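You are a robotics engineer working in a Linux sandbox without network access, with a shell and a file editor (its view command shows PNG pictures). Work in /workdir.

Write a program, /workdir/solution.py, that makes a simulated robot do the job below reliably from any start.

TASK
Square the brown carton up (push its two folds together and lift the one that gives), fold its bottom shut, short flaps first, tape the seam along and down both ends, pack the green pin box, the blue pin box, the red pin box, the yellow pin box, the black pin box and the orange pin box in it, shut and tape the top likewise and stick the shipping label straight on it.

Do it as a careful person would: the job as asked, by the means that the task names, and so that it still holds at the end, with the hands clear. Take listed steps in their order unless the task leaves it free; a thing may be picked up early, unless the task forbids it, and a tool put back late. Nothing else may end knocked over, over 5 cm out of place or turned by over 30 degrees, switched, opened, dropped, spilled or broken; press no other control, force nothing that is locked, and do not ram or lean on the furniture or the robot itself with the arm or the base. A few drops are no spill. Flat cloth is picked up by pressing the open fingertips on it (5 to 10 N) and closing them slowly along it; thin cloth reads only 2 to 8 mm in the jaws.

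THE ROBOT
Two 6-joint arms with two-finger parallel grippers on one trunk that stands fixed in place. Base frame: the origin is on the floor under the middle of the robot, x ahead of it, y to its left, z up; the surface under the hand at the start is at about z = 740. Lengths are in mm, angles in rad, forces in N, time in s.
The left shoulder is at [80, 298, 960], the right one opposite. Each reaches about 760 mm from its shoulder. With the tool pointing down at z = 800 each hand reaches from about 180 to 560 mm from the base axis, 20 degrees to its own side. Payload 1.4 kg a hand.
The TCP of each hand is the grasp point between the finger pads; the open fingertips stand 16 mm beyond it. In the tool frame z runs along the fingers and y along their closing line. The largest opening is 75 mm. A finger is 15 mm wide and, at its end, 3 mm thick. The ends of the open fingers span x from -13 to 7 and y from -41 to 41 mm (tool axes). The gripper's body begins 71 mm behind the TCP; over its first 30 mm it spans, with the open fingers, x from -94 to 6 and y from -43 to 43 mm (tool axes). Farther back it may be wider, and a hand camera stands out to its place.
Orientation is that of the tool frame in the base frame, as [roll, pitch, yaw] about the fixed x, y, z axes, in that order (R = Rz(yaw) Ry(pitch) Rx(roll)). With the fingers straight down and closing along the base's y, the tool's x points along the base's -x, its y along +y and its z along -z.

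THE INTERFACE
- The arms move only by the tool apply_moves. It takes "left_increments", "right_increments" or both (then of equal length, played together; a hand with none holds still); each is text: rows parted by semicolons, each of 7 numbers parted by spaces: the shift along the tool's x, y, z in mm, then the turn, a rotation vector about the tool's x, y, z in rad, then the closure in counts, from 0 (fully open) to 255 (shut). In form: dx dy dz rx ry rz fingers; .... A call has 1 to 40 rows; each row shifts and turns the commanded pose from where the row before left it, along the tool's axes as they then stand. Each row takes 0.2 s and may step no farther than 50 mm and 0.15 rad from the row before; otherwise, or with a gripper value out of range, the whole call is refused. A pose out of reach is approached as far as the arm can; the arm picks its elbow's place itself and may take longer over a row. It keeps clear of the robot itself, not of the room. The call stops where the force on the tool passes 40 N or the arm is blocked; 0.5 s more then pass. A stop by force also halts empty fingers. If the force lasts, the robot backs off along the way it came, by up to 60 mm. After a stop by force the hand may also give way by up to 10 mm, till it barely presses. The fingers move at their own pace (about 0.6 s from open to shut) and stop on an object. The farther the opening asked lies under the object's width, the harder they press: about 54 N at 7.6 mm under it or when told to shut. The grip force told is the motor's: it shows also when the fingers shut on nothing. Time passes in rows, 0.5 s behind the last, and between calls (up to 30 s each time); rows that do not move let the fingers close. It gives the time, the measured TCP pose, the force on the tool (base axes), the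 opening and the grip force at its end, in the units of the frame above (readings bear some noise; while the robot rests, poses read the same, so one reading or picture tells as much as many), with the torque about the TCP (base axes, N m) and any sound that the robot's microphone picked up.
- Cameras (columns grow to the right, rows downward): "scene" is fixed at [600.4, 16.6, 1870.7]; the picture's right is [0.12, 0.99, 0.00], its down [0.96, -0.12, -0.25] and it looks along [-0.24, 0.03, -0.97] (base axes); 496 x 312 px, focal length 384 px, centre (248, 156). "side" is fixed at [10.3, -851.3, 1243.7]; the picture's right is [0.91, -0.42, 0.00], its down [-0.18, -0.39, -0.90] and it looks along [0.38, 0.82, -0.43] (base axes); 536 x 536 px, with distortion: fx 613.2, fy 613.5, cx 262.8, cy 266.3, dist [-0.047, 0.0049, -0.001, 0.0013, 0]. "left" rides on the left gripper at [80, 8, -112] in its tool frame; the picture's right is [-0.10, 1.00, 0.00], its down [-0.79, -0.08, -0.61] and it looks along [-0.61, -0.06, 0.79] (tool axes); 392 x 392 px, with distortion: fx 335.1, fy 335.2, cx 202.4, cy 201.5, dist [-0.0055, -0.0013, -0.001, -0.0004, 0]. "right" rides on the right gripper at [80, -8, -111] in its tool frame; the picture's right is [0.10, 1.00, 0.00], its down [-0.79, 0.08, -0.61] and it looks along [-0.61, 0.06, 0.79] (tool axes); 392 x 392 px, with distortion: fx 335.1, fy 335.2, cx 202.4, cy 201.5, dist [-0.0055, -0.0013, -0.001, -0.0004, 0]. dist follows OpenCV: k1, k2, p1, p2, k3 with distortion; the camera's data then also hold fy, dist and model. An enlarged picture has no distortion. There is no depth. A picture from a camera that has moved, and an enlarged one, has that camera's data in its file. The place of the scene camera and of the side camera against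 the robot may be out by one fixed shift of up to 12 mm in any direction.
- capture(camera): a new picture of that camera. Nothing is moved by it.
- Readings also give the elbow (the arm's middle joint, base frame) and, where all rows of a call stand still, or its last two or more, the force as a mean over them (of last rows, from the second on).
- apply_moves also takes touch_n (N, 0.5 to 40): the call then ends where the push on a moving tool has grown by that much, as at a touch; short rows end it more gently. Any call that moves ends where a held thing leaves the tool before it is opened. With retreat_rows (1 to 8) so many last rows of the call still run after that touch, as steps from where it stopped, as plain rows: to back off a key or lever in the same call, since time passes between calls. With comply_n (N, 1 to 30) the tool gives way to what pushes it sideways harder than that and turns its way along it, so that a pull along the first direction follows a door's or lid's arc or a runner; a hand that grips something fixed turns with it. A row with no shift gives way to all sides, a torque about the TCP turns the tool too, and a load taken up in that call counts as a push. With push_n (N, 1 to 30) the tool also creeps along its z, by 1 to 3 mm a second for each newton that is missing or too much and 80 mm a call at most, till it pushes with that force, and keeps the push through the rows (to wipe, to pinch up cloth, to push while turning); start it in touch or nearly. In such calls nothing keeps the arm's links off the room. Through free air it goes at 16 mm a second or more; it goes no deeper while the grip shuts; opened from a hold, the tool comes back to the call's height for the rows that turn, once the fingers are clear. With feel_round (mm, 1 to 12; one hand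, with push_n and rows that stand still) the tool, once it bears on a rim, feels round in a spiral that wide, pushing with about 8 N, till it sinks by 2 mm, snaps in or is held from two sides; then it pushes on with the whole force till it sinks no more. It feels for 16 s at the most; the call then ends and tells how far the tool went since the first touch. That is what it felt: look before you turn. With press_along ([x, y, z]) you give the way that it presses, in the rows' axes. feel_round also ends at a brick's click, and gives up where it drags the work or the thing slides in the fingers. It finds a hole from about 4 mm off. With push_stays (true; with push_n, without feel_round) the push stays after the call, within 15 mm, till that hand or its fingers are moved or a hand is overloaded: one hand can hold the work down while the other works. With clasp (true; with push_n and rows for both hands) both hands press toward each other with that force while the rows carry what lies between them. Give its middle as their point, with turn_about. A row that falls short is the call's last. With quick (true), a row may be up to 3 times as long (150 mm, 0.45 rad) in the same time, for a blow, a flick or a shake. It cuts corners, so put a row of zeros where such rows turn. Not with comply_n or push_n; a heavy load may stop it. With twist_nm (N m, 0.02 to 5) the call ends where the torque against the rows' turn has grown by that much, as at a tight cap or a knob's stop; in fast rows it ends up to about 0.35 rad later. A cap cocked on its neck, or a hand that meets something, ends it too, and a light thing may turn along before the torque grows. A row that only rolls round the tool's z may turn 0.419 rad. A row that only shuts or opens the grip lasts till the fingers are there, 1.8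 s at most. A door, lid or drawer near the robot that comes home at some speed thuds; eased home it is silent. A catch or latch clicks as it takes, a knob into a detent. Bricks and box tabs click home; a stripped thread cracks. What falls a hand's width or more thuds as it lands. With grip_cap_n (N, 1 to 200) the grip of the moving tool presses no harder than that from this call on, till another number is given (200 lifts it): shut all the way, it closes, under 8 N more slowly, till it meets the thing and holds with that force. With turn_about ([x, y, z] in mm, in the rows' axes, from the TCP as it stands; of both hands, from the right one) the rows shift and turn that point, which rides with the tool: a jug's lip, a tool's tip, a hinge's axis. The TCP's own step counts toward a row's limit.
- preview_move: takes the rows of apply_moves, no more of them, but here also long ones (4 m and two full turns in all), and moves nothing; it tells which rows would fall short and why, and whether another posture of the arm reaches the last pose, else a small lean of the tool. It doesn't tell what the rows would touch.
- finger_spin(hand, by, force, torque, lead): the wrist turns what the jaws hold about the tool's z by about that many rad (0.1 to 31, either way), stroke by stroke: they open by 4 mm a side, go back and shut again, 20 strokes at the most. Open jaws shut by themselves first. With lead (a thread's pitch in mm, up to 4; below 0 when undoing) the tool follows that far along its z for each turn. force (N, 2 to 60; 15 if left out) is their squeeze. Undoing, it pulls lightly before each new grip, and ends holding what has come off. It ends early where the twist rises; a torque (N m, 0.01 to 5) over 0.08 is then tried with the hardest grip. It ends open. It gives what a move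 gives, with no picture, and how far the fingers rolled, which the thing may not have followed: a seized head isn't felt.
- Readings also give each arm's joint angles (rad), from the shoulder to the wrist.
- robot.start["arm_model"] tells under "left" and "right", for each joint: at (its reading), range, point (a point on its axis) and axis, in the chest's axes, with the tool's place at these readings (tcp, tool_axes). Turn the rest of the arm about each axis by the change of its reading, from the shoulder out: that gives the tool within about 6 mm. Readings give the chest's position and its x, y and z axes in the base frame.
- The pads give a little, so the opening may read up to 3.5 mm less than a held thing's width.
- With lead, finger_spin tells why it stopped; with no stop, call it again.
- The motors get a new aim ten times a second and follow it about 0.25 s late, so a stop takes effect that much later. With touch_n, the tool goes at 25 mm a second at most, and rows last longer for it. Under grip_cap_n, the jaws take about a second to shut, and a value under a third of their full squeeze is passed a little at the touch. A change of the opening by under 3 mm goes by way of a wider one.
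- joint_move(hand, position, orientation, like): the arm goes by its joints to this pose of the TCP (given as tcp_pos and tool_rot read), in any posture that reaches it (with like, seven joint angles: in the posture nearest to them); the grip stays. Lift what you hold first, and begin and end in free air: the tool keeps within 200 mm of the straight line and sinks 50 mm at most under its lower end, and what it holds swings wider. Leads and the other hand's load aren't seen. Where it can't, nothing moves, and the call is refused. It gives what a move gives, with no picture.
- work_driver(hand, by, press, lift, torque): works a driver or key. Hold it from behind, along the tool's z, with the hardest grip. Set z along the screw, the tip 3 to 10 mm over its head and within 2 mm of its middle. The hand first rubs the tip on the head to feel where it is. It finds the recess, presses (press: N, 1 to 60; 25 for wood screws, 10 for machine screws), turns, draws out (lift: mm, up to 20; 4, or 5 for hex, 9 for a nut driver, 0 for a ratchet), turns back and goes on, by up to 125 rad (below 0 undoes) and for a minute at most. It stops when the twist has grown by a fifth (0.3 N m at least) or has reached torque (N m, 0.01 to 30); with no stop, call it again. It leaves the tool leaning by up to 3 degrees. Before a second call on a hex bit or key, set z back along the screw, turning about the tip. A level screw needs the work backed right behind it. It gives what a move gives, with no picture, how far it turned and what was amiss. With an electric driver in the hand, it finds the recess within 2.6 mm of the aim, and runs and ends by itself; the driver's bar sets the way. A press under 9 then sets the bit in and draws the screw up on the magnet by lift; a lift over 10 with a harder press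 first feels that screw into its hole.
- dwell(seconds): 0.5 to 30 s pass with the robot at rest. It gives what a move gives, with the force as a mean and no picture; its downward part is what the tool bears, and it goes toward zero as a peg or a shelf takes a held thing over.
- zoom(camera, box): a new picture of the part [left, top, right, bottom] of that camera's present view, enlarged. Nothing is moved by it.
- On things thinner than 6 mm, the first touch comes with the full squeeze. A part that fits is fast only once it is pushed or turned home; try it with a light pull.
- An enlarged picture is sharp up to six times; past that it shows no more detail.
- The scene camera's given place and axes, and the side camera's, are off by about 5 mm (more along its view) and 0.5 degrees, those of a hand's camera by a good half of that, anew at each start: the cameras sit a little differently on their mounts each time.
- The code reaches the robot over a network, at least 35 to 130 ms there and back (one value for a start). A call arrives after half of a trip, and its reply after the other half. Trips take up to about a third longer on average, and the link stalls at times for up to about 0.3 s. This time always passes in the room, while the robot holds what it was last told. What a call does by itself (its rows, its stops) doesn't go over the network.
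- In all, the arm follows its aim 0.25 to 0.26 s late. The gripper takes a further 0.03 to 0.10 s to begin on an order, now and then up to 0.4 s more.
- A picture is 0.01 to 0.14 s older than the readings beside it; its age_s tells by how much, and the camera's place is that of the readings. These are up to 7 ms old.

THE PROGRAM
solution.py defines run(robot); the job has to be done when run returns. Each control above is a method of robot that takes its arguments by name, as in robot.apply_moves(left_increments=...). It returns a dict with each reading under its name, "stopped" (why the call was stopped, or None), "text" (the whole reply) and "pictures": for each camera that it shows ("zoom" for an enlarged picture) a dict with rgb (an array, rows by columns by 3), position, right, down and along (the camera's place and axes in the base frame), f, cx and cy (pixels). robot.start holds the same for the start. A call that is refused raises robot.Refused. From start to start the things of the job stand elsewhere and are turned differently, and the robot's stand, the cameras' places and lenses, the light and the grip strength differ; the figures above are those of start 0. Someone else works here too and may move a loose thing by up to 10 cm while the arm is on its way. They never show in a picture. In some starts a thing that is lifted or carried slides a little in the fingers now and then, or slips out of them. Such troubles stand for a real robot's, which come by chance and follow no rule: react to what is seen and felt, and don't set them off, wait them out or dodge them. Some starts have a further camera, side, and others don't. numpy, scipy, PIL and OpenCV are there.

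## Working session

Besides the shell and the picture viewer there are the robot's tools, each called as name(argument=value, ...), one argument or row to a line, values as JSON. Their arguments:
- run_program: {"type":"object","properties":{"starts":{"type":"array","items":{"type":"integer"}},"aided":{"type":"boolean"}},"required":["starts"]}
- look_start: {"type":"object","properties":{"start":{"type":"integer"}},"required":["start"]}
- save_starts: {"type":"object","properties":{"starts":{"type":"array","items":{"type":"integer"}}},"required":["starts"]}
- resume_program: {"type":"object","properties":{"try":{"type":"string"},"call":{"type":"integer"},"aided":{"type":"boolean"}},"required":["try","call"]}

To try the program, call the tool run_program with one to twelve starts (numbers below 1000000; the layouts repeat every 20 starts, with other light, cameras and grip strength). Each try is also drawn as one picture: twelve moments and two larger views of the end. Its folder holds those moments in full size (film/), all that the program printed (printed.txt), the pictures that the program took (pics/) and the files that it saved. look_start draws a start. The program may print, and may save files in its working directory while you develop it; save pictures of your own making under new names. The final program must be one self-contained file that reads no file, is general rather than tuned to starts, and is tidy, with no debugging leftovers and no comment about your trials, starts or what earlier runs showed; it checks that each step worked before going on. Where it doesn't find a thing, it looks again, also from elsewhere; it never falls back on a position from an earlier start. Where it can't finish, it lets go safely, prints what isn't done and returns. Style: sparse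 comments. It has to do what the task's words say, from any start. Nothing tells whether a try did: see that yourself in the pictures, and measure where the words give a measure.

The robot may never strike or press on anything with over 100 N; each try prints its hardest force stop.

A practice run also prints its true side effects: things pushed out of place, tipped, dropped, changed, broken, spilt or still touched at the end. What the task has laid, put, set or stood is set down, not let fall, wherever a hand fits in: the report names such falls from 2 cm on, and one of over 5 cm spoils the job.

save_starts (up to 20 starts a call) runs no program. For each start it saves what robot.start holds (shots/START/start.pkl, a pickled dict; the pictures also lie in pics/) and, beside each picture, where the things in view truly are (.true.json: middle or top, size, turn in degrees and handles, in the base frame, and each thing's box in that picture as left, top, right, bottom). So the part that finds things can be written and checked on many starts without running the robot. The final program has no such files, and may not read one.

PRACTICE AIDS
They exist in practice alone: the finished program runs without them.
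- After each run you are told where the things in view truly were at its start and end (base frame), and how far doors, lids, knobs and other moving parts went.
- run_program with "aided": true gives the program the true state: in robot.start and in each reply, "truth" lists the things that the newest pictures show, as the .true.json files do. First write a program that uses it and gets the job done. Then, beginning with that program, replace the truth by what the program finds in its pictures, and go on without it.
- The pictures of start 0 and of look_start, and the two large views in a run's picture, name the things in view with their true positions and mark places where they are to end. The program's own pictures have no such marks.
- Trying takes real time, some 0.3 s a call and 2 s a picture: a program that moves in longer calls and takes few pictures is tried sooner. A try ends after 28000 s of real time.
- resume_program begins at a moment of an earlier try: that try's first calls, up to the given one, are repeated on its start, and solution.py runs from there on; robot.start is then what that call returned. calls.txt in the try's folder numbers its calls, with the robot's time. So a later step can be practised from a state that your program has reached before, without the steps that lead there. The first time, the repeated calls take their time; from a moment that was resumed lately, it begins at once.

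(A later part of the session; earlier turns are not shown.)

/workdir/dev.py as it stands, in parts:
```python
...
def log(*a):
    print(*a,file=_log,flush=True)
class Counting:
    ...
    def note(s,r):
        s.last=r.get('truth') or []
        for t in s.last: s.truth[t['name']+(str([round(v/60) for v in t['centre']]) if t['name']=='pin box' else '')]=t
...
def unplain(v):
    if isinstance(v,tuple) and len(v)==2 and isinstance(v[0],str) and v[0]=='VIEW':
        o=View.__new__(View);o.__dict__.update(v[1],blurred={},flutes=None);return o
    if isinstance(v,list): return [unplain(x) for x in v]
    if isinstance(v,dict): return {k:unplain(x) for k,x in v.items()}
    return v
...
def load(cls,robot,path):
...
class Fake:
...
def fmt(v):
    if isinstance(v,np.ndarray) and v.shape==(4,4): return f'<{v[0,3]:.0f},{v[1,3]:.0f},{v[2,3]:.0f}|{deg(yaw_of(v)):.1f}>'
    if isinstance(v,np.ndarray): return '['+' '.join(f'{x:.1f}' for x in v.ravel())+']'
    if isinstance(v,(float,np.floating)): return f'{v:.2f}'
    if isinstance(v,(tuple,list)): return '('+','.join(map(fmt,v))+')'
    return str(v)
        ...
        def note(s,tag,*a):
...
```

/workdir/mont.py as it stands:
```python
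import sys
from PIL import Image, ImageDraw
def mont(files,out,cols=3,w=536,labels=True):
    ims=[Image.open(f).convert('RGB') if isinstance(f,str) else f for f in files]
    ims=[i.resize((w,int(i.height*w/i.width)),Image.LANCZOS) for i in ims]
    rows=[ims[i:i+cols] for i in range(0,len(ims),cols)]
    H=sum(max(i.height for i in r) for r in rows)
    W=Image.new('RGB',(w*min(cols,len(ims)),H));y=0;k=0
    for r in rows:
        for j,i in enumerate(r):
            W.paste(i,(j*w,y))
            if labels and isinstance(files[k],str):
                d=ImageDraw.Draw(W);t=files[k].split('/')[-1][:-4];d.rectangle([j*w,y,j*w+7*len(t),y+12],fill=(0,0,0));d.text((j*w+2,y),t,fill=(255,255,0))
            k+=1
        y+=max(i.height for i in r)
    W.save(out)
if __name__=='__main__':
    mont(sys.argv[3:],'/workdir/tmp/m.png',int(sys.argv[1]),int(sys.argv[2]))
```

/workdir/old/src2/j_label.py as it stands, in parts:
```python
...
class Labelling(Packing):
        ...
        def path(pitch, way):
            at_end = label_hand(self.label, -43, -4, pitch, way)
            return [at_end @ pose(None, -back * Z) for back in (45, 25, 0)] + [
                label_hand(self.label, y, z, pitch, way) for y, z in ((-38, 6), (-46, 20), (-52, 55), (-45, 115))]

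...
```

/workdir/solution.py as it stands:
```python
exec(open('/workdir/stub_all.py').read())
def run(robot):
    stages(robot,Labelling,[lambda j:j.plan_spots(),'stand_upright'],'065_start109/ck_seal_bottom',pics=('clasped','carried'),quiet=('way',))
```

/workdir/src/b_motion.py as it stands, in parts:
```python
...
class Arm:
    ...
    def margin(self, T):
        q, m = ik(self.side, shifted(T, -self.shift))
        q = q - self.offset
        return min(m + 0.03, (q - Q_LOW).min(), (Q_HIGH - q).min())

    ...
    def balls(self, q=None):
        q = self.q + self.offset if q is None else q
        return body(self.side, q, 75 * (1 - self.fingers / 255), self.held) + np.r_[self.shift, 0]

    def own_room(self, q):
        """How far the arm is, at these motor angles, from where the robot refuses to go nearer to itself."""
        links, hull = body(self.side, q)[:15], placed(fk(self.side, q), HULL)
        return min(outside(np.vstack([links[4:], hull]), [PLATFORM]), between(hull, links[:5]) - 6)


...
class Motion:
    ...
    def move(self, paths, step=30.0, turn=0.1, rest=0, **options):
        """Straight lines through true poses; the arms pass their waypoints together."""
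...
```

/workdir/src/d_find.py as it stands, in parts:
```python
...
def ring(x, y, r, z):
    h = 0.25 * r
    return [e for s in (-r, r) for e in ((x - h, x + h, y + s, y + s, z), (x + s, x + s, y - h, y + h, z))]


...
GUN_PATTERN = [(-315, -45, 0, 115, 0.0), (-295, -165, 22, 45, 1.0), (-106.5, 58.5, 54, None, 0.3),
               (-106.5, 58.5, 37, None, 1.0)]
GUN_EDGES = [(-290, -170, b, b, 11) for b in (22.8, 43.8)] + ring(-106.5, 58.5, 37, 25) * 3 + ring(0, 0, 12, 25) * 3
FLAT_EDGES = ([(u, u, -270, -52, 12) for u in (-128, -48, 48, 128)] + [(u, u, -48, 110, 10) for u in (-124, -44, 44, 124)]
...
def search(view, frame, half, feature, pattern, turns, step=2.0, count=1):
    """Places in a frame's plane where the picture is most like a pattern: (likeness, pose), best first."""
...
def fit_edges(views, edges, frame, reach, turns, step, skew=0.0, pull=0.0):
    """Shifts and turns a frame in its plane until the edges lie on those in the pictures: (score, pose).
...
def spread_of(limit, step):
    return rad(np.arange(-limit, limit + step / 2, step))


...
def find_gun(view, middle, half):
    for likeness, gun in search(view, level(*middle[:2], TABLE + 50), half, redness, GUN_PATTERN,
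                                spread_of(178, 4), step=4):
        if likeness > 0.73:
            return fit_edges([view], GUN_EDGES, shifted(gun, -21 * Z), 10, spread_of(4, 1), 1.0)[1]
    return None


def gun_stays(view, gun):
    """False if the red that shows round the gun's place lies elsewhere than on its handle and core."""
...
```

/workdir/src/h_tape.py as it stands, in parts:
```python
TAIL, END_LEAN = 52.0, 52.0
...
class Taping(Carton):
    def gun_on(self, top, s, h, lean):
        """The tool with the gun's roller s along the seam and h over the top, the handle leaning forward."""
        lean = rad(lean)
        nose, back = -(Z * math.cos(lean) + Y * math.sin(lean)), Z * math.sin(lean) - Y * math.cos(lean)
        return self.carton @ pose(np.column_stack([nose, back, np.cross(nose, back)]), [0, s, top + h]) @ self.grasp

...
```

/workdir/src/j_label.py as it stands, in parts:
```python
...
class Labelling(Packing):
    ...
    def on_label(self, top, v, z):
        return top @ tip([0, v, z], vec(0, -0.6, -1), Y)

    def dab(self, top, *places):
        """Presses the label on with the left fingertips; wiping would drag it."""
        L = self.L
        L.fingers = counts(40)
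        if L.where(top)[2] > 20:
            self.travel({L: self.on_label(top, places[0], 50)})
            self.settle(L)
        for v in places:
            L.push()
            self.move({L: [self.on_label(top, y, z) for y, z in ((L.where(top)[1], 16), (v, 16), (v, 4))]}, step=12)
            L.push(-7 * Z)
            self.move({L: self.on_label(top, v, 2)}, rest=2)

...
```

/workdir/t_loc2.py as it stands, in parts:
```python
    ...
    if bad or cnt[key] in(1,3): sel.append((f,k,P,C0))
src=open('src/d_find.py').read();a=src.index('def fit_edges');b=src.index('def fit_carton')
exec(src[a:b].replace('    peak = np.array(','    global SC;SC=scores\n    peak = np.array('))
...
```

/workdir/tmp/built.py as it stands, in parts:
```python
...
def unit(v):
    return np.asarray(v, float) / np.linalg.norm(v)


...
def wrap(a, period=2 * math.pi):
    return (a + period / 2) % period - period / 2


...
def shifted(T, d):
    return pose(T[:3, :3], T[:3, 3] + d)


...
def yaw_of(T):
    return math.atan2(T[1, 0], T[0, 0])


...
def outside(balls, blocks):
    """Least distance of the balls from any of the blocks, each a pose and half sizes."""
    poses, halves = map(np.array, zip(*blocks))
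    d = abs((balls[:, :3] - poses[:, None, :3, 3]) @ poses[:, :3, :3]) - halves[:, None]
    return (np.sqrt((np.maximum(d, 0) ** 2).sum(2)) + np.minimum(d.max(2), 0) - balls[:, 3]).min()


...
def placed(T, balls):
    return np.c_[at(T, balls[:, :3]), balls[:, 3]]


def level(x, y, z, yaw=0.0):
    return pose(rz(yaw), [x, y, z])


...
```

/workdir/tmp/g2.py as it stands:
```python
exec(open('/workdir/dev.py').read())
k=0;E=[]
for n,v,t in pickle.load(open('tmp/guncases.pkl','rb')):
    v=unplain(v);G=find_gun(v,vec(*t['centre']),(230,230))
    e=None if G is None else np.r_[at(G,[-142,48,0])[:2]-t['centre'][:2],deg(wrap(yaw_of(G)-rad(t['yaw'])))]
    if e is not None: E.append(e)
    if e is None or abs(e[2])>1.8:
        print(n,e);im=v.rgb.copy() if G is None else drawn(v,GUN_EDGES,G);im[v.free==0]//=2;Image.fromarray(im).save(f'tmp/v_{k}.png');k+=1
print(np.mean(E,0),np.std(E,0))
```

View /workdir/tmp/m.png

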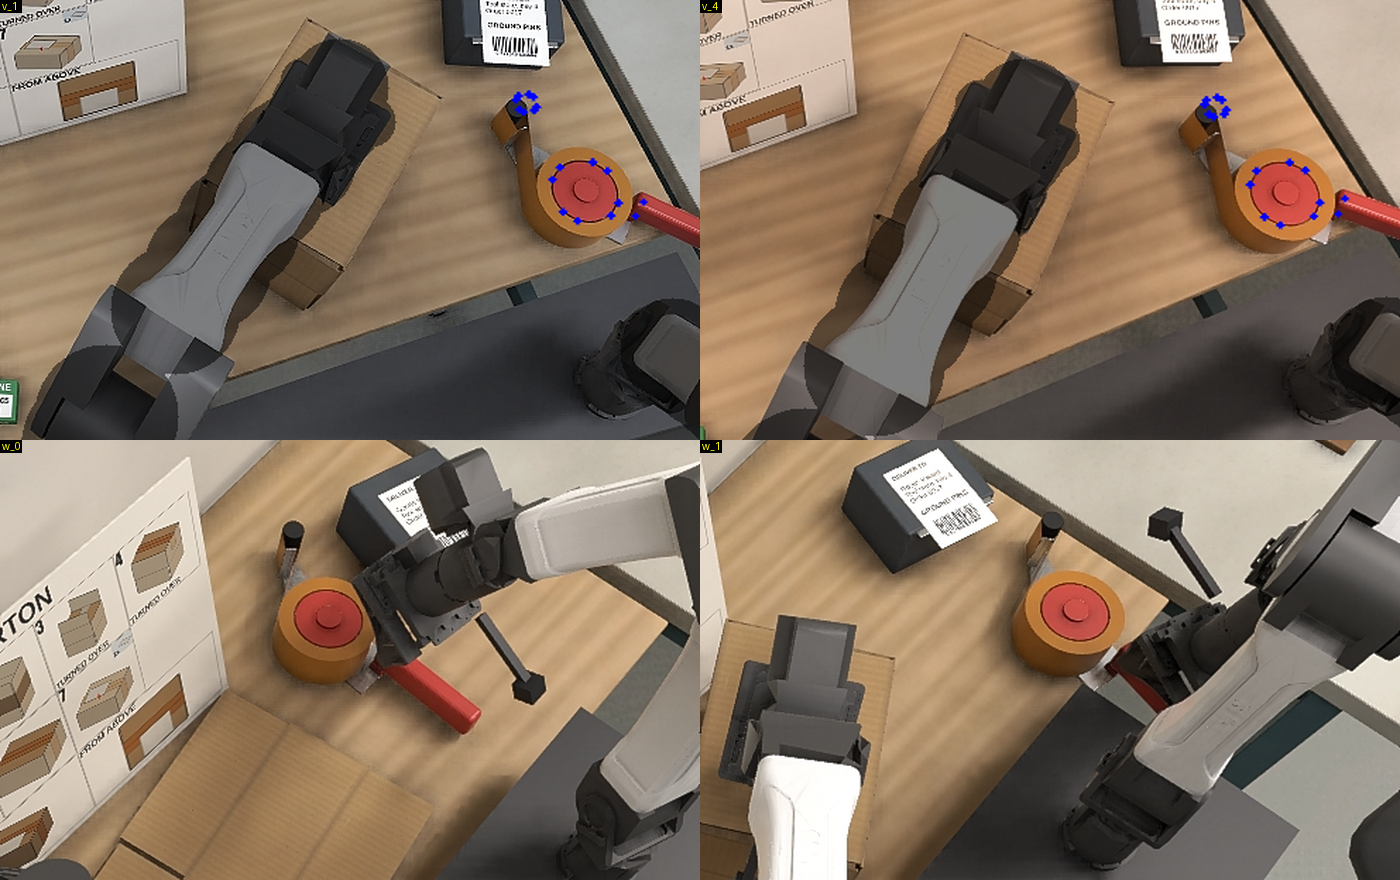

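```bash
cd /workdir && cat > tmp/e.py <<'E'
import sys;sys.path.insert(0,'.');from ed import *
sub('d_find.py','''GUN_EDGES = [(-290, -170, b, b, 11) for b in (22.8, 43.8)] + ring(-106.5, 58.5, 37, 25) * 3 + ring(0, 0, 12, 25) * 3''',
'''GUN_EDGES = ring(-106.5, 58.5, 37, 25) * 3 + ring(0, 0, 12, 25) * 6''',
'''            return fit_edges([view], GUN_EDGES, shifted(gun, -21 * Z), 10, spread_of(4, 1), 1.0)[1]
''','''            seen_from = np.sign(at(inv(gun), view.T[:3, 3])[1] - 33.3)
            handle = [(-290, -170, 33.3 + 10.5 * s, 33.3 + 10.5 * s, -11 if s == seen_from else 11) for s in (-1, 1)]
            return fit_edges([view], GUN_EDGES + handle, shifted(gun, -21 * Z), 14, spread_of(10, 1), 1.0)[1]
''')
E
python3 tmp/e.py; sed -i 's/>1.8/>1.2/' tmp/g2.py; python3 tmp/g2.py; cat > tmp/g3.py <<'E'
exec(open('/workdir/dev.py').read())
import glob
for f in sorted(glob.glob('runs/06[02]_*/h_above_*.pkl'))[::2]+glob.glob('runs/062_start44/h_above_*.pkl'):
    v,l,r,g,b,T=pickle.load(open(f,'rb'));v=unplain(v);t=[t for t in T if 'gun' in t['name']]
    if not t: continue
    t=t[0];G=find_gun(v,vec(*t['centre']),(230,230))
    if G is not None: print(f[5:17],'%.1f'%deg(wrap(yaw_of(G)-rad(t['yaw']))),end='; ')
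L=[]
for n,v,t in pickle.load(open('tmp/guncases.pkl','rb')):
    v=unplain(v);L.append(search(v, level(*t['centre'][:2], TABLE + 50), (230,230), redness, GUN_PATTERN,spread_of(178, 4), step=4)[0][0])
print(np.round(sorted(L)[:12],2).tolist())
E
python3 tmp/g3.py
```

```text
[-5.   0.1  0.3] [3.1 5.6 0.4]
062_start44/ 0.2; 062_start60/ 0.2; 062_start60/ 0.1; 062_start60/ 0.3; 062_start62/ 0.3; 062_start44/ 0.2; [0.73, 0.73, 0.74, 0.74, 0.74, 0.74, 0.74, 0.74, 0.75, 0.75, 0.75, 0.75]
```

```bash
cd /workdir && cat > tmp/g4.py <<'E'
exec(open('/workdir/dev.py').read())
import glob
def fg(view,middle):
    for likeness, gun in search(view, level(*middle[:2], TABLE + 50), (230,230), redness, GUN_PATTERN,spread_of(178, 4), step=4):
        seen_from = np.sign(at(inv(gun), view.T[:3, 3])[1] - 33.3)
        handle = [(-290, -170, 33.3 + 10.5 * s, 33.3 + 10.5 * s, -11 if s == seen_from else 11) for s in (-1, 1)]
        return (likeness,*fit_edges([view], GUN_EDGES + handle, shifted(gun, -21 * Z), 14, spread_of(10, 1), 1.0))
good=[];bad=[];full=[]
if sys.argv[1]=='0':
  for n,v,t in pickle.load(open('tmp/guncases.pkl','rb')): full.append(fg(unplain(v),t['centre'])[:2])
  print('full',np.round(sorted(full,key=lambda a:a[1])[:10],2).tolist())
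for f in (sorted(glob.glob('runs/06[035]_*/h_above_*.pkl'))[::2] if sys.argv[1]=='1' else sorted(glob.glob('runs/06[35]_*/v_*.pkl'))[::14]):
    d=pickle.load(open(f,'rb'));v=unplain(d[0]);t=[t for t in d[-1] if 'gun' in t['name']]
    r=fg(v,t[0]['centre'] if t else (380,200))
    if not r: continue
    ok=t and abs(wrap(yaw_of(r[2])-rad(t[0]['yaw'])))<rad(2.5) and np.linalg.norm(at(r[2],[-142,48,0])[:2]-t[0]['centre'][:2])<18
    (good if ok else bad).append(r[:2])
print('good',len(good),np.round(sorted(good,key=lambda a:a[1])[::4],2).tolist());print('bad',len(bad),np.round(sorted(bad,key=lambda a:-a[1])[:10],2).tolist(),np.round(sorted(bad)[-5:],2).tolist())
E
python3 tmp/g4.py 0 > tmp/o0 & python3 tmp/g4.py 1; wait; cat tmp/o0
```

```text
good 28 [[0.56, 0.29], [0.7, 0.37], [0.69, 0.41], [0.69, 0.44], [0.71, 0.45], [0.71, 0.47], [0.78, 0.49]]
bad 33 [[0.68, 0.29], [0.63, 0.29], [0.64, 0.28], [0.69, 0.26], [0.68, 0.26], [0.52, 0.25], [0.55, 0.21], [0.56, 0.2], [0.23, 0.17], [0.49, 0.15]] [[0.63, 0.29], [0.64, 0.28], [0.68, 0.29], [0.68, 0.26], [0.69, 0.26]]
full [[0.76, 0.4], [0.75, 0.42], [0.74, 0.43], [0.75, 0.44], [0.75, 0.46], [0.73, 0.47], [0.74, 0.48], [0.74, 0.48], [0.74, 0.48], [0.73, 0.48]]
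good 4 [[0.67, 0.36]]
bad 36 [[0.32, 0.28], [0.71, 0.27], [0.36, 0.27], [0.37, 0.26], [0.66, 0.26], [0.71, 0.25], [0.18, 0.25], [0.33, 0.2], [0.57, 0.17], [0.25, 0.17]] [[0.51, 0.15], [0.57, 0.17], [0.66, 0.26], [0.71, 0.27], [0.71, 0.25]]
```

```bash
cd /workdir && cat > tmp/e.py <<'E'
import sys;sys.path.insert(0,'.');from ed import *
cut('d_find.py','        if likeness > 0.73:','    return None\n\n\ndef gun_stays','''        seen_from = np.sign(at(inv(gun), view.T[:3, 3])[1] - 33.3)
        handle = [(-290, -170, 33.3 + 10.5 * s, 33.3 + 10.5 * s, -11 if s == seen_from else 11) for s in (-1, 1)]
        score, gun = fit_edges([view], GUN_EDGES + handle, shifted(gun, -21 * Z), 14, spread_of(10, 1), 1.0)
        if likeness + score > 1.06:
            return gun
''')
E
python3 tmp/e.py; grep -n -A14 "^def find_gun" src/d_find.py; python3 tmp/g2.py; cat src/h_tape.py; grep -B14 -A1 "#245 failed" runs/065_start84/log.txt | cut -c1-190;  grep -B6 -A3 "STOP 389" runs/065_start84/log.txt | cut -c1-190; grep -B6 -A6 "STOP 617" runs/065_start100/log.txt | cut -c1-190; ls runs/065_start84/s*failed* runs/065_start100/s*failed*
```

```text
246:def find_gun(view, middle, half):
247-    for likeness, gun in search(view, level(*middle[:2], TABLE + 50), half, redness, GUN_PATTERN,
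248-                                spread_of(178, 4), step=4):
249-        seen_from = np.sign(at(inv(gun), view.T[:3, 3])[1] - 33.3)
250-        handle = [(-290, -170, 33.3 + 10.5 * s, 33.3 + 10.5 * s, -11 if s == seen_from else 11) for s in (-1, 1)]
251-        score, gun = fit_edges([view], GUN_EDGES + handle, shifted(gun, -21 * Z), 14, spread_of(10, 1), 1.0)
252-        if likeness + score > 1.06:
253-            return gun
254-    return None
255-
256-
257-def gun_stays(view, gun):
258-    """False if the red that shows round the gun's place lies elsewhere than on its handle and core."""
259-    rgb, seen = view.plan(gun @ pose(None, [-180, 45, 20]), (190, 130), 2.0)
260-    a, b = np.mgrid[-370:11:2, -85:176:2]
[-5.   0.1  0.3] [3.1 5.6 0.4]


TAIL, END_LEAN = 52.0, 52.0
ON_WALL, ON_TOP, IN_AIR = vec(0.5, 0, 0.6), vec(0.5, 0.6, 0), vec(0.6, 0.6, 0.6)


class Taping(Carton):
    def gun_on(self, top, s, h, lean):
        """The tool with the gun's roller s along the seam and h over the top, the handle leaning forward."""
        lean = rad(lean)
        nose, back = -(Z * math.cos(lean) + Y * math.sin(lean)), Z * math.sin(lean) - Y * math.cos(lean)
        return self.carton @ pose(np.column_stack([nose, back, np.cross(nose, back)]), [0, s, top + h]) @ self.grasp

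    def roll(self, s, h, lean, force=(0, 0), free=IN_AIR, **options):
        """Moves the roller, pressing along and up; what it lags by in the free directions is added to the next move."""
        R, C, roller = self.R, self.carton, inv(self.grasp)[:3, 3]
        R.push(C[:3, :3] @ vec(0, *force), roller)
        self.move({R: shifted(self.gun_on(self.top, s, h, lean), C[:3, :3] @ self.lag)}, **{"step": 6, **options})
        place = R.where(C, roller) - self.top * Z
        self.lag = np.clip(self.lag + free * (vec(0, s, h) - place), -14, 14)
        self.note("roll", s, h, place, self.lag, self.heard.count("rip"))
        return place

    def pinning(self, poses):
        """Where the left fingertips can press on the far flap while the gun passes these poses."""
        L, R = self.L, self.R
        passing = np.vstack([R.balls(R.ik(T)) for T in poses])
        passing[np.arange(len(passing)) % (len(passing) // len(poses)) > 27, 3] -= 30

        def hand(option, up=0.0):
            v, inward, along, turn = option
            return self.carton @ tip([62, v, self.top + up], vec(-inward, -along, -1), rz(rad(turn)) @ Y)

        def worth(option, floor):
            value = min(1.0, min(L.margin(hand(option, up)) for up in (0, 30)) / 0.12)
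            if value > floor:
                value = min(value, (between(L.balls(L.ik(hand(option))), passing) - 15) / 45)
            return min(value, self.ease(L, [hand(option, up) for up in (0, 34)], ("arm", "carton"), floor)) if value > floor else value

        option, ease = best_of(itertools.product((20, -20, 55, -60, 90), (0.5, 0.8, 1.1, 1.5, 1.9), (0.4, 0.8, 0, 1.3, -0.3),
                                                 (0, 45, -45, -90, 90)), worth)
        self.note("clasp", option, ease)
        return hand(option), hand(option, 30)

    def pin(self):
        """The left hand makes way for the gun and holds the carton down by its far edge."""
        L = self.L
        L.push()
        self.move({L: shifted(L.aim, self.carton[:3, :3] @ vec(0, 15, 22))}, step=12)
        L.fingers = 255
        pin, over = self.pinning([self.gun_on(self.top, *e) for e in (
            (-55, 12, 14), (0, 12, 20), (50, 12, 32), (105, 12, END_LEAN), (128, 5, END_LEAN), (128, -TAIL, END_LEAN),
            (133, -TAIL, 36))])
        self.travel({L: over})
        self.move({L: pin}, step=10)
        L.push(-22 * Z)
        self.move({L: pin}, rest=2)

    def start_strip(self):
        """Feels for the top, then lays tape up the right end wall and onto the seam. Corners are passed unloaded."""
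        R = self.R
        self.lag = np.zeros(3)
        R.push()
        self.travel({R: self.gun_on(self.top, -100, 70, 12)})
        self.move({R: self.gun_on(self.top, -92, 26, 12)})
        self.settle(R)
        self.roll(-92, 12, 12, (0, -1.5), ON_TOP, step=4, rest=1)
        above = self.roll(-92, 12, 12, (0, -2), ON_TOP, rest=1)[2] - 11.5
        need(abs(above) < 12, "the roller did not meet the flaps")
        self.grasp = shifted(self.grasp, -above * X)
        for s, h in ((-100, 28), (-145, 20), (-145, -TAIL)):
            self.roll(s, h, 12, step=14, free=IN_AIR * (h < 0))
        self.heard = ""
        self.roll(-127, -TAIL, 12, free=ON_WALL)
        self.lag[1] = 0
        wall = self.roll(-125, -TAIL, 12, (6.5, 0), ON_WALL, rest=3)[1]
        self.carton = shifted(self.carton, (wall + 123.5) * self.carton[:3, 1])
        self.roll(-125, -38, 12, (6.5, 1.5), ON_WALL, step=4)
        self.heard = self.heard.replace("snap", "")
        for h in (-25, -13):
            self.roll(-125, h, 12, (6.5, 1.5), ON_WALL, step=4)
        self.note("wall")
        for s, h, force, free in ((-125, -13, (3, 0.7), ON_WALL), (-125, -13, (0.3, 0), ON_WALL), (-124, 6, (0, 0), ON_WALL),
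                                  (-114, 15, (0, 0), IN_AIR), (-104, 15, (0, 0), IN_AIR)):
            self.roll(s, h, 12, force, free)
        self.lag[2] = 0
        self.roll(-104, 12, 12, (0, -2), ON_TOP)
        self.roll(-104, 12, 12, (0, -6.5), ON_TOP, rest=2)
        for s in (-80, -55):
            self.roll(s, 12, 12, (1, -6.5), ON_TOP)
        need("snap" not in self.heard and self.heard.count("rip") > 2, "the tape did not take")

    def end_strip(self):
        """Runs on along the seam and down the left end wall, and tips the blade onto the tape."""
        for s, lean in ((-15, 18), (25, 26), (55, 38), (80, 50), (93, END_LEAN), (103, END_LEAN)):
            self.roll(s, 12, lean, (0.9, -6.5), ON_TOP, step=7)
        self.note("laid")
        for s, h, force, free in ((103, 12, (0.4, -3), ON_TOP), (103, 12, (0, -0.3), ON_TOP), (120, 12, (0, 0), ON_TOP),
                                  (130, 2, (0, 0), IN_AIR), (130, -10, (0, 0), IN_AIR)):
            self.roll(s, h, END_LEAN, force, free)
        self.lag[1] = 0
        self.roll(127, -10, END_LEAN, (-2, 0), ON_WALL)
        self.roll(127, -10, END_LEAN, (-6.5, 0), ON_WALL, rest=2)
        for h in (-26, -42):
            self.roll(127, h, END_LEAN, (-6.5, -1.3), ON_WALL, step=4)
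        whole = "snap" not in self.heard and self.heard.count("rip") > 10
        self.heard = ""
        self.roll(127, -TAIL - 2, END_LEAN, (-6.5, -1.3), ON_WALL, step=4)
        self.note("down")
        for lean in (42, 36, 30):
            if "snap" not in self.heard or lean == 42:
                self.roll(127, -TAIL, lean, (-4, 0), ON_WALL, turn=0.05, rest=2)
        whole &= "snap" in self.heard
        self.roll(138, -TAIL, 36)
        self.roll(150, -10, 22, step=14)
        self.roll(150, 60, 5, step=20)
        self.R.push()
        self.note("ended", whole)
        need(whole, "the tape did not come off in one piece")

    def tape(self, top):
        """The left hand is holding both long flaps down."""
        L, self.top = self.L, top
        self.take_gun([self.taping_grasp])
        self.start_strip()
        self.note("started")
        self.pin()
        self.end_strip()
        L.push()
        self.move({L: shifted(L.aim, 30 * Z)})
        self.park(L)

    def seal(self, hinge, v, shape, shut):
        """Shuts the flaps and tapes them; after a mishap it goes on from the flaps that are bent by then."""
        self.bent = self.barred = False

        def step(attempt):
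            if attempt:
                self.ready_gun()
            if self.bent:
                self.locate(ajar_edges(hinge), least=0.19)
                if max(np.divide(gap_between(self.carton, self.work_spot), (22, rad(9)))) > 1:
                    self.slide_to(self.work_spot, hinge - 30)
                    self.locate(ajar_edges(hinge), least=0.19)
                self.shut_longs(hinge, v, False)
            else:
                self.draw_to(self.work_spot, shape)
                shut()
            self.check_shut(hinge)
            self.tape(hinge + 3)

        self.persist(step, 7)
        self.put_gun_down()

    def seal_bottom(self):
        self.seal(HINGE_INVERTED, 40, CREASED, self.shut_bottom)

    def seal_top(self):
        self.seal(HINGE_UPRIGHT, 85, UPRIGHT_OPEN, self.shut_top)
400s #232 roll 127 -10 [0.5 125.9 0.6] [5.5 0.0 -13.9] 13 
401s #233 roll 127 -10 [-4.3 114.0 1.8] [7.6 0.0 -14.0] 13 
   SOUND 234 ['heard: snap']
403s #234 roll 127 -26 [-26.2 57.4 9.1] [14.0 0.0 -14.0] 13 
404s #235 roll 127 -42 [-24.2 48.3 9.2] [14.0 0.0 -14.0] 13 
406s #236 roll 127 -54.00 [-26.2 41.7 9.0] [14.0 0.0 -14.0] 0 
406s #236 down 
408s #237 roll 127 -52.00 [-20.9 37.1 9.0] [14.0 0.0 -14.0] 0 
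410s #238 roll 127 -52.00 [-16.8 33.1 7.5] [14.0 0.0 -14.0] 0 
412s #239 roll 127 -52.00 [-9.3 31.9 4.2] [14.0 0.0 -14.0] 0 
413s #240 roll 138 -52.00 [-0.0 67.5 0.7] [14.0 14.0 -14.0] 0 
415s #241 roll 150 -10 [10.5 160.3 -21.0] [7.7 7.8 -7.4] 1 
417s #242 roll 150 60 [8.3 159.7 61.1] [2.7 2.0 -8.0] 1 
417s #243 ended False C[269, -206, 869] yaw-57 tilt90 backW=92 gun[270, -56, 1123] yaw-80 tilt88 lbf=97 leftW=88
417s #245 failed the tape did not come off in one piece C[269, -206, 869] yaw-57 tilt90 backW=92 gun[270, -56, 1123] yaw-80 tilt88 lbf=97 leftW=88 box[208, 188, 755]t0 box[288, 354, 755]t0 b
   SOUND 246 ['heard: snap']
647s #366 clasp (27,55,0) 0.63 
659s #372 clasped [-3.4 108.8 7.2] [1.0 -116.1 3.8] 
670s #380 carried [-10.0 108.4 -6.5] [-9.9 -114.1 1.0] C[329, -47, 905] yaw-87 tilt180 lbf=95 leftW=88 rbf=94 rightW=88
678s #384 locate 0 (0.45) 0.00 <315,-40,740|2.3> from <321,-40,740|0.0> C[329, -47, 905] yaw-87 tilt180 gun[172, -564, 769] yaw-6 tilt0 rightW=88
678s #384 clasp (27,55,0) -0.25 
678s #384 clasp (27,55,0) 0.55 
   STOP 389 stopped in row 1 (left hand): the force on the tool passed its limit a [0.0, 1.0, 0.7] [1.3, 0.2, -0.4]
689s #391 failed stopped in row 1 (left hand): the force on the tool passed its limit at 46 N (the readings C[329, -47, 905] yaw-87 tilt180 backW=92 lbf=95 leftW=88 rightW=88 box[208, 183, 7
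705s #400 locate 0 (0.46,0.17) 0.00 <315,-40,740|2.3> from <315,-40,740|2.3> C[329, -47, 905] yaw-87 tilt180 gun[172, -564, 769] yaw-6 tilt0 rightW=88
705s #400 clasp (27,55,0) -0.24 
967s #586 locate 0 (0.43) 0.00 <370,-44,740|0.7> from <370,-40,740|0.0> C[456, -40, 790] yaw-89 tilt90 gun[504, -480, 769] yaw54 tilt0
967s #587 clasp 45 0 0.70 
976s #594 at end [-0.0 -43.0 -5.5] [0.3 -0.4 0.1] 
978s #596 pinched [-2.7 -35.2 16.2] [-3.1 0.7 3.3] 0.10 
991s #602 lying [-1.6 -32.9 11.0] [0.1 2.6 1.0] 
1009s #612 pressed [1.5 7.6 0.8] 
   STOP 617 stopped in row 2 (left hand): the force on the tool passed its limit a [-1.1, 0.5, 1.2] [0.1, 1.3, 0.3]
1018s #619 failed stopped in row 2 (left hand): the force on the tool passed its limit at 40 N (the readings C[456, -41, 790] yaw-90 tilt90 box[409, -110, 762]t0 box[403, -23, 761]t4 box[347
1033s #626 locate 0 (0.43) 0.00 <370,-40,740|0.3> from <370,-44,740|0.7> C[456, -41, 790] yaw-90 tilt90 gun[504, -480, 769] yaw54 tilt0
1033s #627 label 0.66 <-1,6,0|0.3> 
1059s #643 wiped C[456, -41, 790] yaw-90 tilt90
1066s #645 locate 0 (0.43) 0.00 <370,-41,740|0.3> from <370,-40,740|0.3> C[456, -41, 790] yaw-90 tilt90 gun[504, -480, 769] yaw54 tilt0
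1066s #646 label 0.67 <-1,7,0|0.3> 
runs/065_start100/s05_failed_side.png
runs/065_start100/s06_failed.png
runs/065_start84/s03_failed_side.png
runs/065_start84/s04_failed.png
runs/065_start84/s09_failed_side.png
runs/065_start84/s10_failed.png
```

```bash
cd /workdir && grep -B42 "#232 roll" runs/065_start84/log.txt | cut -c1-150 | awk 'NR<8 || NR>26'; cat > tmp/h.py <<'E'
exec(open('/workdir/dev.py').read())
import glob
for d in sorted(glob.glob('runs/06[235]_*'),key=lambda f:int(f.split('start')[1])%20):
    f=sorted(glob.glob(d+'/ck_shut*.pkl'))
    if not f: continue
    j=load(Labelling,None,f[0][5:-4])
    if j.leaflet[0,3]>545: continue
    R=j.R;j.grasp=H=j.taping_grasp;R.held=placed(inv(H), GUN_BALLS);R.fingers=190
    o=[]
    for e in ((105,12,52),(130,2,52),(127,-10,52),(127,-54,52),(127,-52,36)):
        q=R.ik(j.gun_on(180,*e));o.append((round(outside(R.balls(q)[4:],[MAST])),round(R.own_room(q-R.offset)),round(float(R.margin(j.gun_on(180,*e))),2)))
    l=[x for x in open(d+'/log.txt') if 'roll 127 -10' in x][0].split('roll 127 -10')[1].strip()
    print(d[5:],fmt(j.carton),fmt(j.work_spot),*o,l)
E
python3 tmp/h.py
```

```text
303s #174 far90 [27.9 43.5 185.2] 
312s #179 near90 [28.4 42.8 185.6] [-24.7 -58.9 182.2] C[257, -199, 869] yaw-60 tilt90 backW=92 lbf=98 leftW=88 rbf=96 rightW=88
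CHECKPOINT shut181 call 181 t 315.6
316s #181 shut [2.9 42.7 184.8] 
319s #183 locate 0 (0.28) 0.00 <326,-151,740|29.3> from <333,-156,740|26.7> C[258, -199, 869] yaw-60 tilt90 backW=92 lbf=98 leftW=88 rbf=96
328s #188 above 1.00 True 
350s #198 roll -92 12 [-0.4 -89.2 13.2] [0.2 -1.7 0.0] 1 
374s #216 roll -55 12 [0.8 -54.7 12.7] [-1.2 -1.3 0.0] 6 
374s #216 started 
375s #217 clasp (90,1.10,0.80,45) 1.00 
384s #221 roll -15 12 [-1.3 -8.1 12.3] [-0.6 -5.5 0.0] 8 
386s #222 roll 25 12 [0.6 27.6 12.5] [-0.9 -7.1 0.0] 9 
389s #223 roll 55 12 [-1.8 55.4 11.3] [0.0 -7.3 0.0] 10 
391s #224 roll 80 12 [-2.9 73.6 11.2] [1.5 -3.5 0.0] 11 
393s #225 roll 93 12 [-1.7 90.9 10.9] [2.3 -2.2 0.0] 12 
394s #226 roll 103 12 [-3.0 100.9 11.3] [3.8 -1.0 0.0] 13 
394s #226 laid 
394s #227 roll 103 12 [-4.1 101.2 11.2] [5.9 0.1 0.0] 13 
395s #228 roll 103 12 [-3.5 101.6 12.5] [7.6 1.0 0.0] 13 
396s #229 roll 120 12 [0.6 116.1 12.9] [7.3 3.3 0.0] 13 
398s #230 roll 130 2 [1.5 127.1 3.9] [6.4 5.0 -1.2] 13 
   TEXT 231 right hand out of reach, approached as far as the arm can: row 2 (row 2: the arm would meet the robot's body; short by 5.0 mm and 0.0 rad)
399s #231 roll 130 -10 [1.2 130.3 0.6] [5.7 4.8 -7.5] 13 
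400s #232 roll 127 -10 [0.5 125.9 0.6] [5.5 0.0 -13.9] 13 
062_start62 <342,-147,740|28.4> <348,-151,740|31.4> (20, 168, 0.32) (9, 158, 0.29) (10, 146, 0.29) (10, 102, 0.29) (36, 122, 0.43) [0.5 129.5 -16.0] [4.1 0.0 0.6] 14
063_start62 <343,-146,740|28.9> <347,-151,740|31.3> (19, 168, 0.33) (8, 158, 0.3) (9, 146, 0.3) (9, 102, 0.3) (35, 122, 0.44) [-0.9 128.8 -9.5] [-1.8 0.0 -2.3] 14
062_start63 <376,-106,740|37.1> <380,-110,740|39.0> (29, 180, 0.41) (16, 170, 0.37) (18, 158, 0.37) (18, 114, 0.37) (49, 138, 0.57) [-0.2 128.7 -14.4] [0.4 0.0 -3.5] 12
062_start44 <335,-153,740|27.6> <336,-160,740|29.0> (15, 160, 0.29) (6, 150, 0.26) (7, 138, 0.26) (7, 94, 0.26) (31, 117, 0.37) [-0.5 130.4 -16.2] [-0.1 0.0 2.0] 13
065_start84 <333,-156,740|26.7> <337,-160,740|29.0> (16, 159, 0.28) (7, 149, 0.25) (8, 137, 0.25) (8, 93, 0.25) (32, 115, 0.36) [0.5 125.9 0.6] [5.5 0.0 -13.9] 13
062_start65 <379,-112,740|38.9> <380,-110,740|39.0> (28, 179, 0.42) (13, 169, 0.38) (15, 157, 0.38) (15, 113, 0.38) (51, 139, 0.58) [-1.3 128.4 -14.5] [4.6 0.0 -0.6] 12
065_start86 <348,-142,740|30.8> <353,-147,740|32.5> (18, 162, 0.35) (7, 152, 0.31) (8, 140, 0.32) (8, 96, 0.32) (36, 119, 0.46) [0.1 130.3 -13.7] [1.5 0.0 -2.7] 13
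063_start66 <349,-141,740|29.5> <353,-147,740|32.6> (23, 162, 0.34) (12, 152, 0.3) (13, 140, 0.31) (13, 96, 0.31) (40, 119, 0.45) [-0.8 129.2 -11.2] [-3.9 0.0 -5.1] 14
065_start109 <334,-159,740|27.0> <338,-159,740|29.2> (16, 163, 0.33) (6, 154, 0.3) (7, 142, 0.3) (7, 98, 0.3) (30, 115, 0.42) [-0.5 130.5 -12.9] [5.2 0.0 -2.5] 14
063_start70 <352,-140,740|31.5> <353,-147,740|32.5> (18, 168, 0.44) (7, 158, 0.4) (9, 146, 0.41) (9, 102, 0.41) (37, 121, 0.56) [0.1 130.2 -12.0] [-0.9 0.0 -1.9] 13
065_start90 <351,-140,740|30.9> <354,-146,740|32.7> (19, 166, 0.43) (8, 157, 0.39) (9, 145, 0.4) (9, 101, 0.4) (37, 120, 0.55) [1.3 131.4 -12.6] [-4.1 0.0 -0.1] 15
063_start72 <374,-111,740|38.4> <380,-110,740|39.0> (21, 168, 0.5) (8, 159, 0.46) (10, 146, 0.46) (10, 103, 0.46) (44, 127, 0.67) [-0.4 128.3 -13.6] [1.6 0.0 -4.8] 12
065_start92 <374,-108,740|36.7> <380,-110,740|39.0> (24, 167, 0.49) (10, 157, 0.45) (12, 145, 0.45) (12, 101, 0.45) (44, 126, 0.65) [0.2 128.7 -14.9] [-1.8 0.0 -1.1] 13
063_start73 <377,-110,740|37.1> <380,-110,740|39.0> (27, 174, 0.46) (14, 163, 0.42) (15, 152, 0.42) (15, 108, 0.42) (47, 133, 0.62) [1.5 130.5 -9.7] [0.0 0.0 -4.6] 13
065_start93 <379,-105,740|38.4> <380,-110,740|39.0> (26, 175, 0.47) (13, 165, 0.43) (15, 153, 0.43) (15, 109, 0.43) (47, 135, 0.63) [1.4 131.9 -11.6] [0.2 0.0 -2.0] 12Traceback (most recent call last):
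  File "/workdir/tmp/h.py", line 12, in <module>
    l=[x for x in open(d+'/log.txt') if 'roll 127 -10' in x][0].split('roll 127 -10')[1].strip()
      ~~~~~~~~~~~~~~~~~~~~~~~~~~~~~~~~~~~~~~~~~~~~~~~~~~~~~~^^^
IndexError: list index out of range
```

```bash
cd /workdir && cat > tmp/e.py <<'E'
import sys;sys.path.insert(0,'.');from ed import *
sub('h_tape.py','''        lean = rad(lean)
        nose, back = -(Z * math.cos(lean) + Y * math.sin(lean)), Z * math.sin(lean) - Y * math.cos(lean)
''','''        aside, lean = np.interp(lean, [30, END_LEAN], [0, self.aside]), rad(lean)
        nose, back = -unit([aside, math.sin(lean), math.cos(lean)]), Z * math.sin(lean) - Y * math.cos(lean)
''','''    def roll(self, s, h''','''    def clear_mast(self):
        """Leans the gun's handle aside where the wrist would come too near the robot's mast at the seam's end."""
        R, self.aside = self.R, 0.0
        room = outside(R.balls(R.ik(self.gun_on(self.top, 130, 0, END_LEAN))), [MAST])
        self.aside = np.clip((13 - room) / 350, 0, 0.05)

    def roll(self, s, h''','''        self.note("started")
''','''        self.clear_mast()
        self.note("started", self.aside)
''','''        L, self.top = self.L, top
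''','''        L, self.top, self.aside = self.L, top, 0.0
''')
E
python3 tmp/e.py; cat > tmp/h.py <<'E'
exec(open('/workdir/dev.py').read())
j=load(Labelling,None,'065_start84/ck_shut181')
R=j.R;j.grasp=H=j.taping_grasp;R.held=placed(inv(H), GUN_BALLS);R.fingers=190;j.top=180
for C in (level(326,-151,740,rad(29.3)),j.work_spot,level(320,-150,740,rad(35)),level(350,-160,740,rad(22))):
  j.carton=C
  for a in (0,None):
    if a is None: j.clear_mast()
    else: j.aside=0
    o=[]
    for e in ((80,12,50),(105,12,52),(130,2,52),(127,-10,52),(127,-54,52),(127,-52,42)):
        q=R.ik(j.gun_on(180,*e));o.append((round(outside(R.balls(q)[4:],[MAST])),round(float(R.margin(j.gun_on(180,*e))),2)))
    print(round(j.aside,3),o)
E
python3 tmp/h.py; sed -n '/^ *61[2-8] /p' runs/065_start100/calls.txt;  python3 mont.py 2 600 runs/065_start100/s0[56]*failed*
```

```text
0 [(16, 0.32), (1, 0.28), (-10, 0.25), (-9, 0.25), (-9, 0.25), (7, 0.31)]
0.05 [(24, 0.32), (9, 0.27), (0, 0.24), (1, 0.25), (1, 0.25), (11, 0.32)]
0 [(27, 0.36), (12, 0.3), (0, 0.27), (1, 0.28), (1, 0.28), (18, 0.34)]
0.037 [(33, 0.36), (18, 0.3), (7, 0.27), (8, 0.27), (8, 0.27), (22, 0.35)]
0 [(-3, 0.35), (-21, 0.29), (-35, 0.26), (-34, 0.26), (-34, 0.26), (-14, 0.33)]
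0.05 [(4, 0.35), (-14, 0.29), (-28, 0.26), (-26, 0.26), (-26, 0.26), (-10, 0.34)]
0 [(58, 0.34), (46, 0.3), (38, 0.27), (39, 0.27), (39, 0.27), (50, 0.33)]
0.0 [(58, 0.34), (46, 0.3), (38, 0.27), (39, 0.27), (39, 0.27), (50, 0.33)]
612 1008.7 s apply_moves
613 1009.8 s apply_moves
614 1014.4 s apply_moves
615 1015.6 s apply_moves
616 1017.2 s apply_moves
617 1018.2 s apply_moves
618 1018.3 s zoom
```

View /workdir/tmp/m.png

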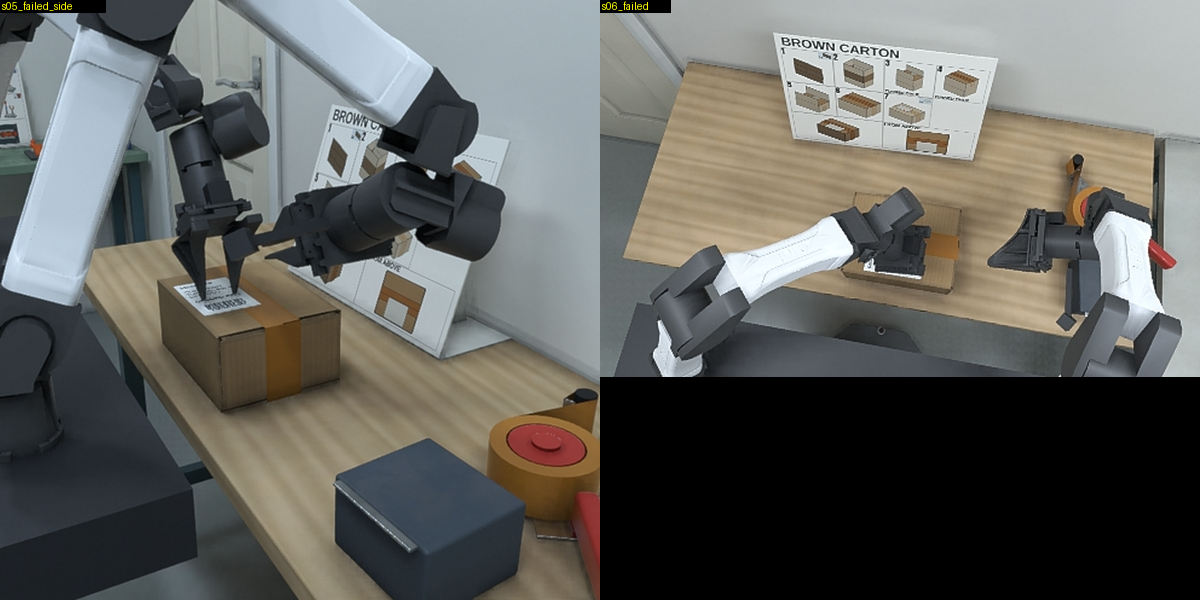

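```bash
cd /workdir && cat > tmp/e.py <<'E'
import sys;sys.path.insert(0,'.');from ed import *
sub('j_label.py','self.move({L: self.on_label(top, v, 2)}, rest=2)','self.move({L: self.on_label(top, v, 2)}, step=0.7, rest=1)')
sub('h_tape.py','np.clip((13 - room) / 350, 0, 0.05)','np.clip((6 - room) / 200, 0, 0.07)','where the wrist would','where the arm would')
E
python3 tmp/e.py; cat > tmp/h.py <<'E'
exec(open('/workdir/dev.py').read())
import glob
for d in ('065_start84','065_start109','065_start86','065_start94','065_start92','065_start100','063_start77'):
  j=load(Labelling,None,d+'/ck_fold_bottom_shorts')
  R=j.R;j.grasp=H=j.taping_grasp;R.held=placed(inv(H), GUN_BALLS);R.fingers=190;j.aside=0
  print(d,fmt(j.work_spot),fmt(j.leaflet))
  for dy in (0,-2,-4,-6):
    j.carton=j.work_spot@level(0,0,0,rad(dy));o=[]
    for top in (180,102):
        P=[j.gun_on(top,*e) for e in ((-100,70,12),(-145,20,12),(-145,-52,12),(-55,12,12),(105,12,52),(130,2,52),(127,-54,52),(127,-52,30),(150,60,5))]
        B=[R.balls(R.ik(T)) for T in P]
        o+=[[round(float(R.margin(T)),2) for T in P],min(round(outside(b[4:],[MAST])) for b in B),min(round(outside(b,j.blocks['leaflet'])) for b in B),round(min(R.own_room(R.ik(T)-R.offset) for T in P))]
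    print(' ',dy,*o)
E
python3 tmp/h.py
```

```text
065_start84 <337,-160,740|29.0> <471,-63,740|-2.9>
  0 [0.85, 0.77, 0.48, 0.66, 0.3, 0.27, 0.28, 0.45, 0.75] 0 61 93 [0.6, 0.46, 0.22, 0.34, 0.3, 0.27, 0.28, 0.4, 0.61] 0 29 15
  -2 [0.83, 0.75, 0.47, 0.65, 0.29, 0.26, 0.26, 0.43, 0.72] 8 67 93 [0.59, 0.45, 0.2, 0.33, 0.29, 0.26, 0.26, 0.43, 0.62] 8 34 14
  -4 [0.81, 0.74, 0.45, 0.65, 0.28, 0.25, 0.25, 0.41, 0.68] 16 71 93 [0.58, 0.43, 0.18, 0.33, 0.28, 0.25, 0.25, 0.41, 0.64] 16 39 14
  -6 [0.8, 0.73, 0.44, 0.65, 0.26, 0.24, 0.24, 0.39, 0.65] 23 74 93 [0.58, 0.42, 0.16, 0.33, 0.26, 0.24, 0.24, 0.39, 0.65] 23 44 14
065_start109 <338,-159,740|29.2> <472,80,740|3.2>
  0 [0.9, 0.77, 0.49, 0.65, 0.36, 0.32, 0.33, 0.52, 0.83] 1 161 97 [0.6, 0.47, 0.25, 0.34, 0.36, 0.32, 0.33, 0.41, 0.6] 1 128 19
  -2 [0.88, 0.75, 0.48, 0.65, 0.35, 0.31, 0.32, 0.5, 0.79] 9 165 97 [0.59, 0.45, 0.23, 0.33, 0.35, 0.31, 0.32, 0.44, 0.62] 9 130 19
  -4 [0.86, 0.74, 0.46, 0.64, 0.33, 0.3, 0.3, 0.47, 0.76] 15 168 98 [0.58, 0.44, 0.21, 0.33, 0.33, 0.3, 0.3, 0.47, 0.64] 15 131 20
  -6 [0.84, 0.73, 0.44, 0.64, 0.31, 0.28, 0.29, 0.45, 0.72] 22 172 98 [0.57, 0.42, 0.19, 0.33, 0.31, 0.28, 0.29, 0.45, 0.65] 22 133 20
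065_start86 <353,-147,740|32.5> <487,-137,740|-0.7>
  0 [1.03, 0.91, 0.63, 0.78, 0.38, 0.34, 0.34, 0.57, 0.94] 5 55 96 [0.73, 0.61, 0.39, 0.47, 0.38, 0.34, 0.34, 0.49, 0.71] 5 29 18
  -2 [1.01, 0.9, 0.61, 0.77, 0.36, 0.32, 0.33, 0.55, 0.9] 12 60 96 [0.72, 0.59, 0.37, 0.46, 0.36, 0.32, 0.33, 0.52, 0.73] 12 33 18
  -4 [0.99, 0.88, 0.6, 0.77, 0.34, 0.31, 0.31, 0.53, 0.86] 19 65 96 [0.71, 0.57, 0.34, 0.45, 0.34, 0.31, 0.31, 0.53, 0.75] 19 37 18
  -6 [0.98, 0.87, 0.58, 0.76, 0.33, 0.3, 0.3, 0.5, 0.82] 25 70 96 [0.7, 0.56, 0.32, 0.45, 0.33, 0.3, 0.3, 0.5, 0.77] 25 42 18
065_start94 <366,-130,740|35.5> <500,-36,740|-0.3>
  0 [1.09, 0.95, 0.78, 0.9, 0.49, 0.45, 0.45, 0.72, 1.13] 7 52 97 [0.87, 0.76, 0.56, 0.6, 0.49, 0.45, 0.45, 0.57, 0.8] 7 23 18
  -2 [1.12, 0.99, 0.76, 0.89, 0.47, 0.43, 0.44, 0.7, 1.09] 12 57 97 [0.85, 0.74, 0.53, 0.59, 0.47, 0.43, 0.44, 0.61, 0.82] 12 27 18
  -4 [1.12, 1.02, 0.74, 0.89, 0.45, 0.41, 0.42, 0.67, 1.05] 16 63 97 [0.84, 0.72, 0.51, 0.59, 0.45, 0.41, 0.42, 0.65, 0.84] 17 32 19
  -6 [1.12, 1.0, 0.72, 0.88, 0.43, 0.4, 0.4, 0.64, 1.01] 21 69 97 [0.83, 0.7, 0.49, 0.58, 0.43, 0.4, 0.4, 0.64, 0.86] 22 36 19
065_start92 <380,-110,740|39.0> <539,82,740|-1.8>
  0 [1.05, 0.97, 0.91, 1.01, 0.53, 0.48, 0.49, 0.79, 1.07] 11 107 101 [0.99, 0.89, 0.69, 0.71, 0.53, 0.48, 0.49, 0.64, 0.89] 10 86 23
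  -2 [1.06, 1.01, 0.89, 1.0, 0.51, 0.46, 0.47, 0.76, 1.07] 14 111 101 [0.97, 0.87, 0.66, 0.71, 0.51, 0.46, 0.47, 0.68, 0.91] 15 91 24
  -4 [1.06, 1.05, 0.87, 1.0, 0.49, 0.45, 0.45, 0.74, 1.07] 19 115 102 [0.96, 0.85, 0.64, 0.7, 0.49, 0.45, 0.45, 0.72, 0.93] 20 96 24
  -6 [1.07, 1.09, 0.85, 0.99, 0.47, 0.43, 0.43, 0.71, 1.07] 24 119 102 [0.95, 0.83, 0.61, 0.69, 0.47, 0.43, 0.43, 0.71, 0.95] 23 101 24
065_start100 <380,-110,740|39.0> <590,42,740|2.7>
  0 [1.06, 1.02, 0.89, 1.01, 0.45, 0.41, 0.41, 0.71, 1.08] 13 132 111 [0.98, 0.87, 0.65, 0.7, 0.45, 0.41, 0.41, 0.65, 0.91] 13 112 33
  -2 [1.07, 1.06, 0.87, 1.0, 0.43, 0.39, 0.4, 0.68, 1.07] 19 137 111 [0.97, 0.85, 0.63, 0.69, 0.43, 0.39, 0.4, 0.68, 0.92] 19 117 33
  -4 [1.07, 1.1, 0.85, 1.0, 0.41, 0.38, 0.38, 0.66, 1.06] 23 141 111 [0.95, 0.83, 0.6, 0.69, 0.41, 0.38, 0.38, 0.66, 0.94] 24 122 33
  -6 [1.07, 1.12, 0.83, 0.99, 0.39, 0.36, 0.36, 0.63, 1.02] 29 146 111 [0.94, 0.81, 0.58, 0.68, 0.39, 0.36, 0.36, 0.63, 0.97] 28 127 33
063_start77 <416,-83,740|46.3> <646,-26,740|0.2>
  0 [1.05, 0.96, 0.96, 1.17, 0.64, 0.59, 0.59, 0.85, 1.12] 26 116 110 [1.06, 0.96, 0.91, 0.88, 0.64, 0.59, 0.59, 0.64, 0.96] 26 90 33
  -2 [1.08, 1.0, 1.0, 1.16, 0.62, 0.56, 0.57, 0.88, 1.12] 30 121 111 [1.1, 1.0, 0.88, 0.87, 0.62, 0.56, 0.57, 0.68, 0.97] 29 93 34
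  -4 [1.09, 1.03, 1.03, 1.15, 0.59, 0.54, 0.55, 0.86, 1.12] 32 125 112 [1.14, 1.03, 0.85, 0.86, 0.59, 0.54, 0.55, 0.72, 0.99] 32 96 35
  -6 [1.09, 1.07, 1.05, 1.14, 0.57, 0.52, 0.53, 0.83, 1.12] 36 129 112 [1.12, 1.03, 0.83, 0.85, 0.57, 0.52, 0.53, 0.76, 1.01] 36 100 35
```

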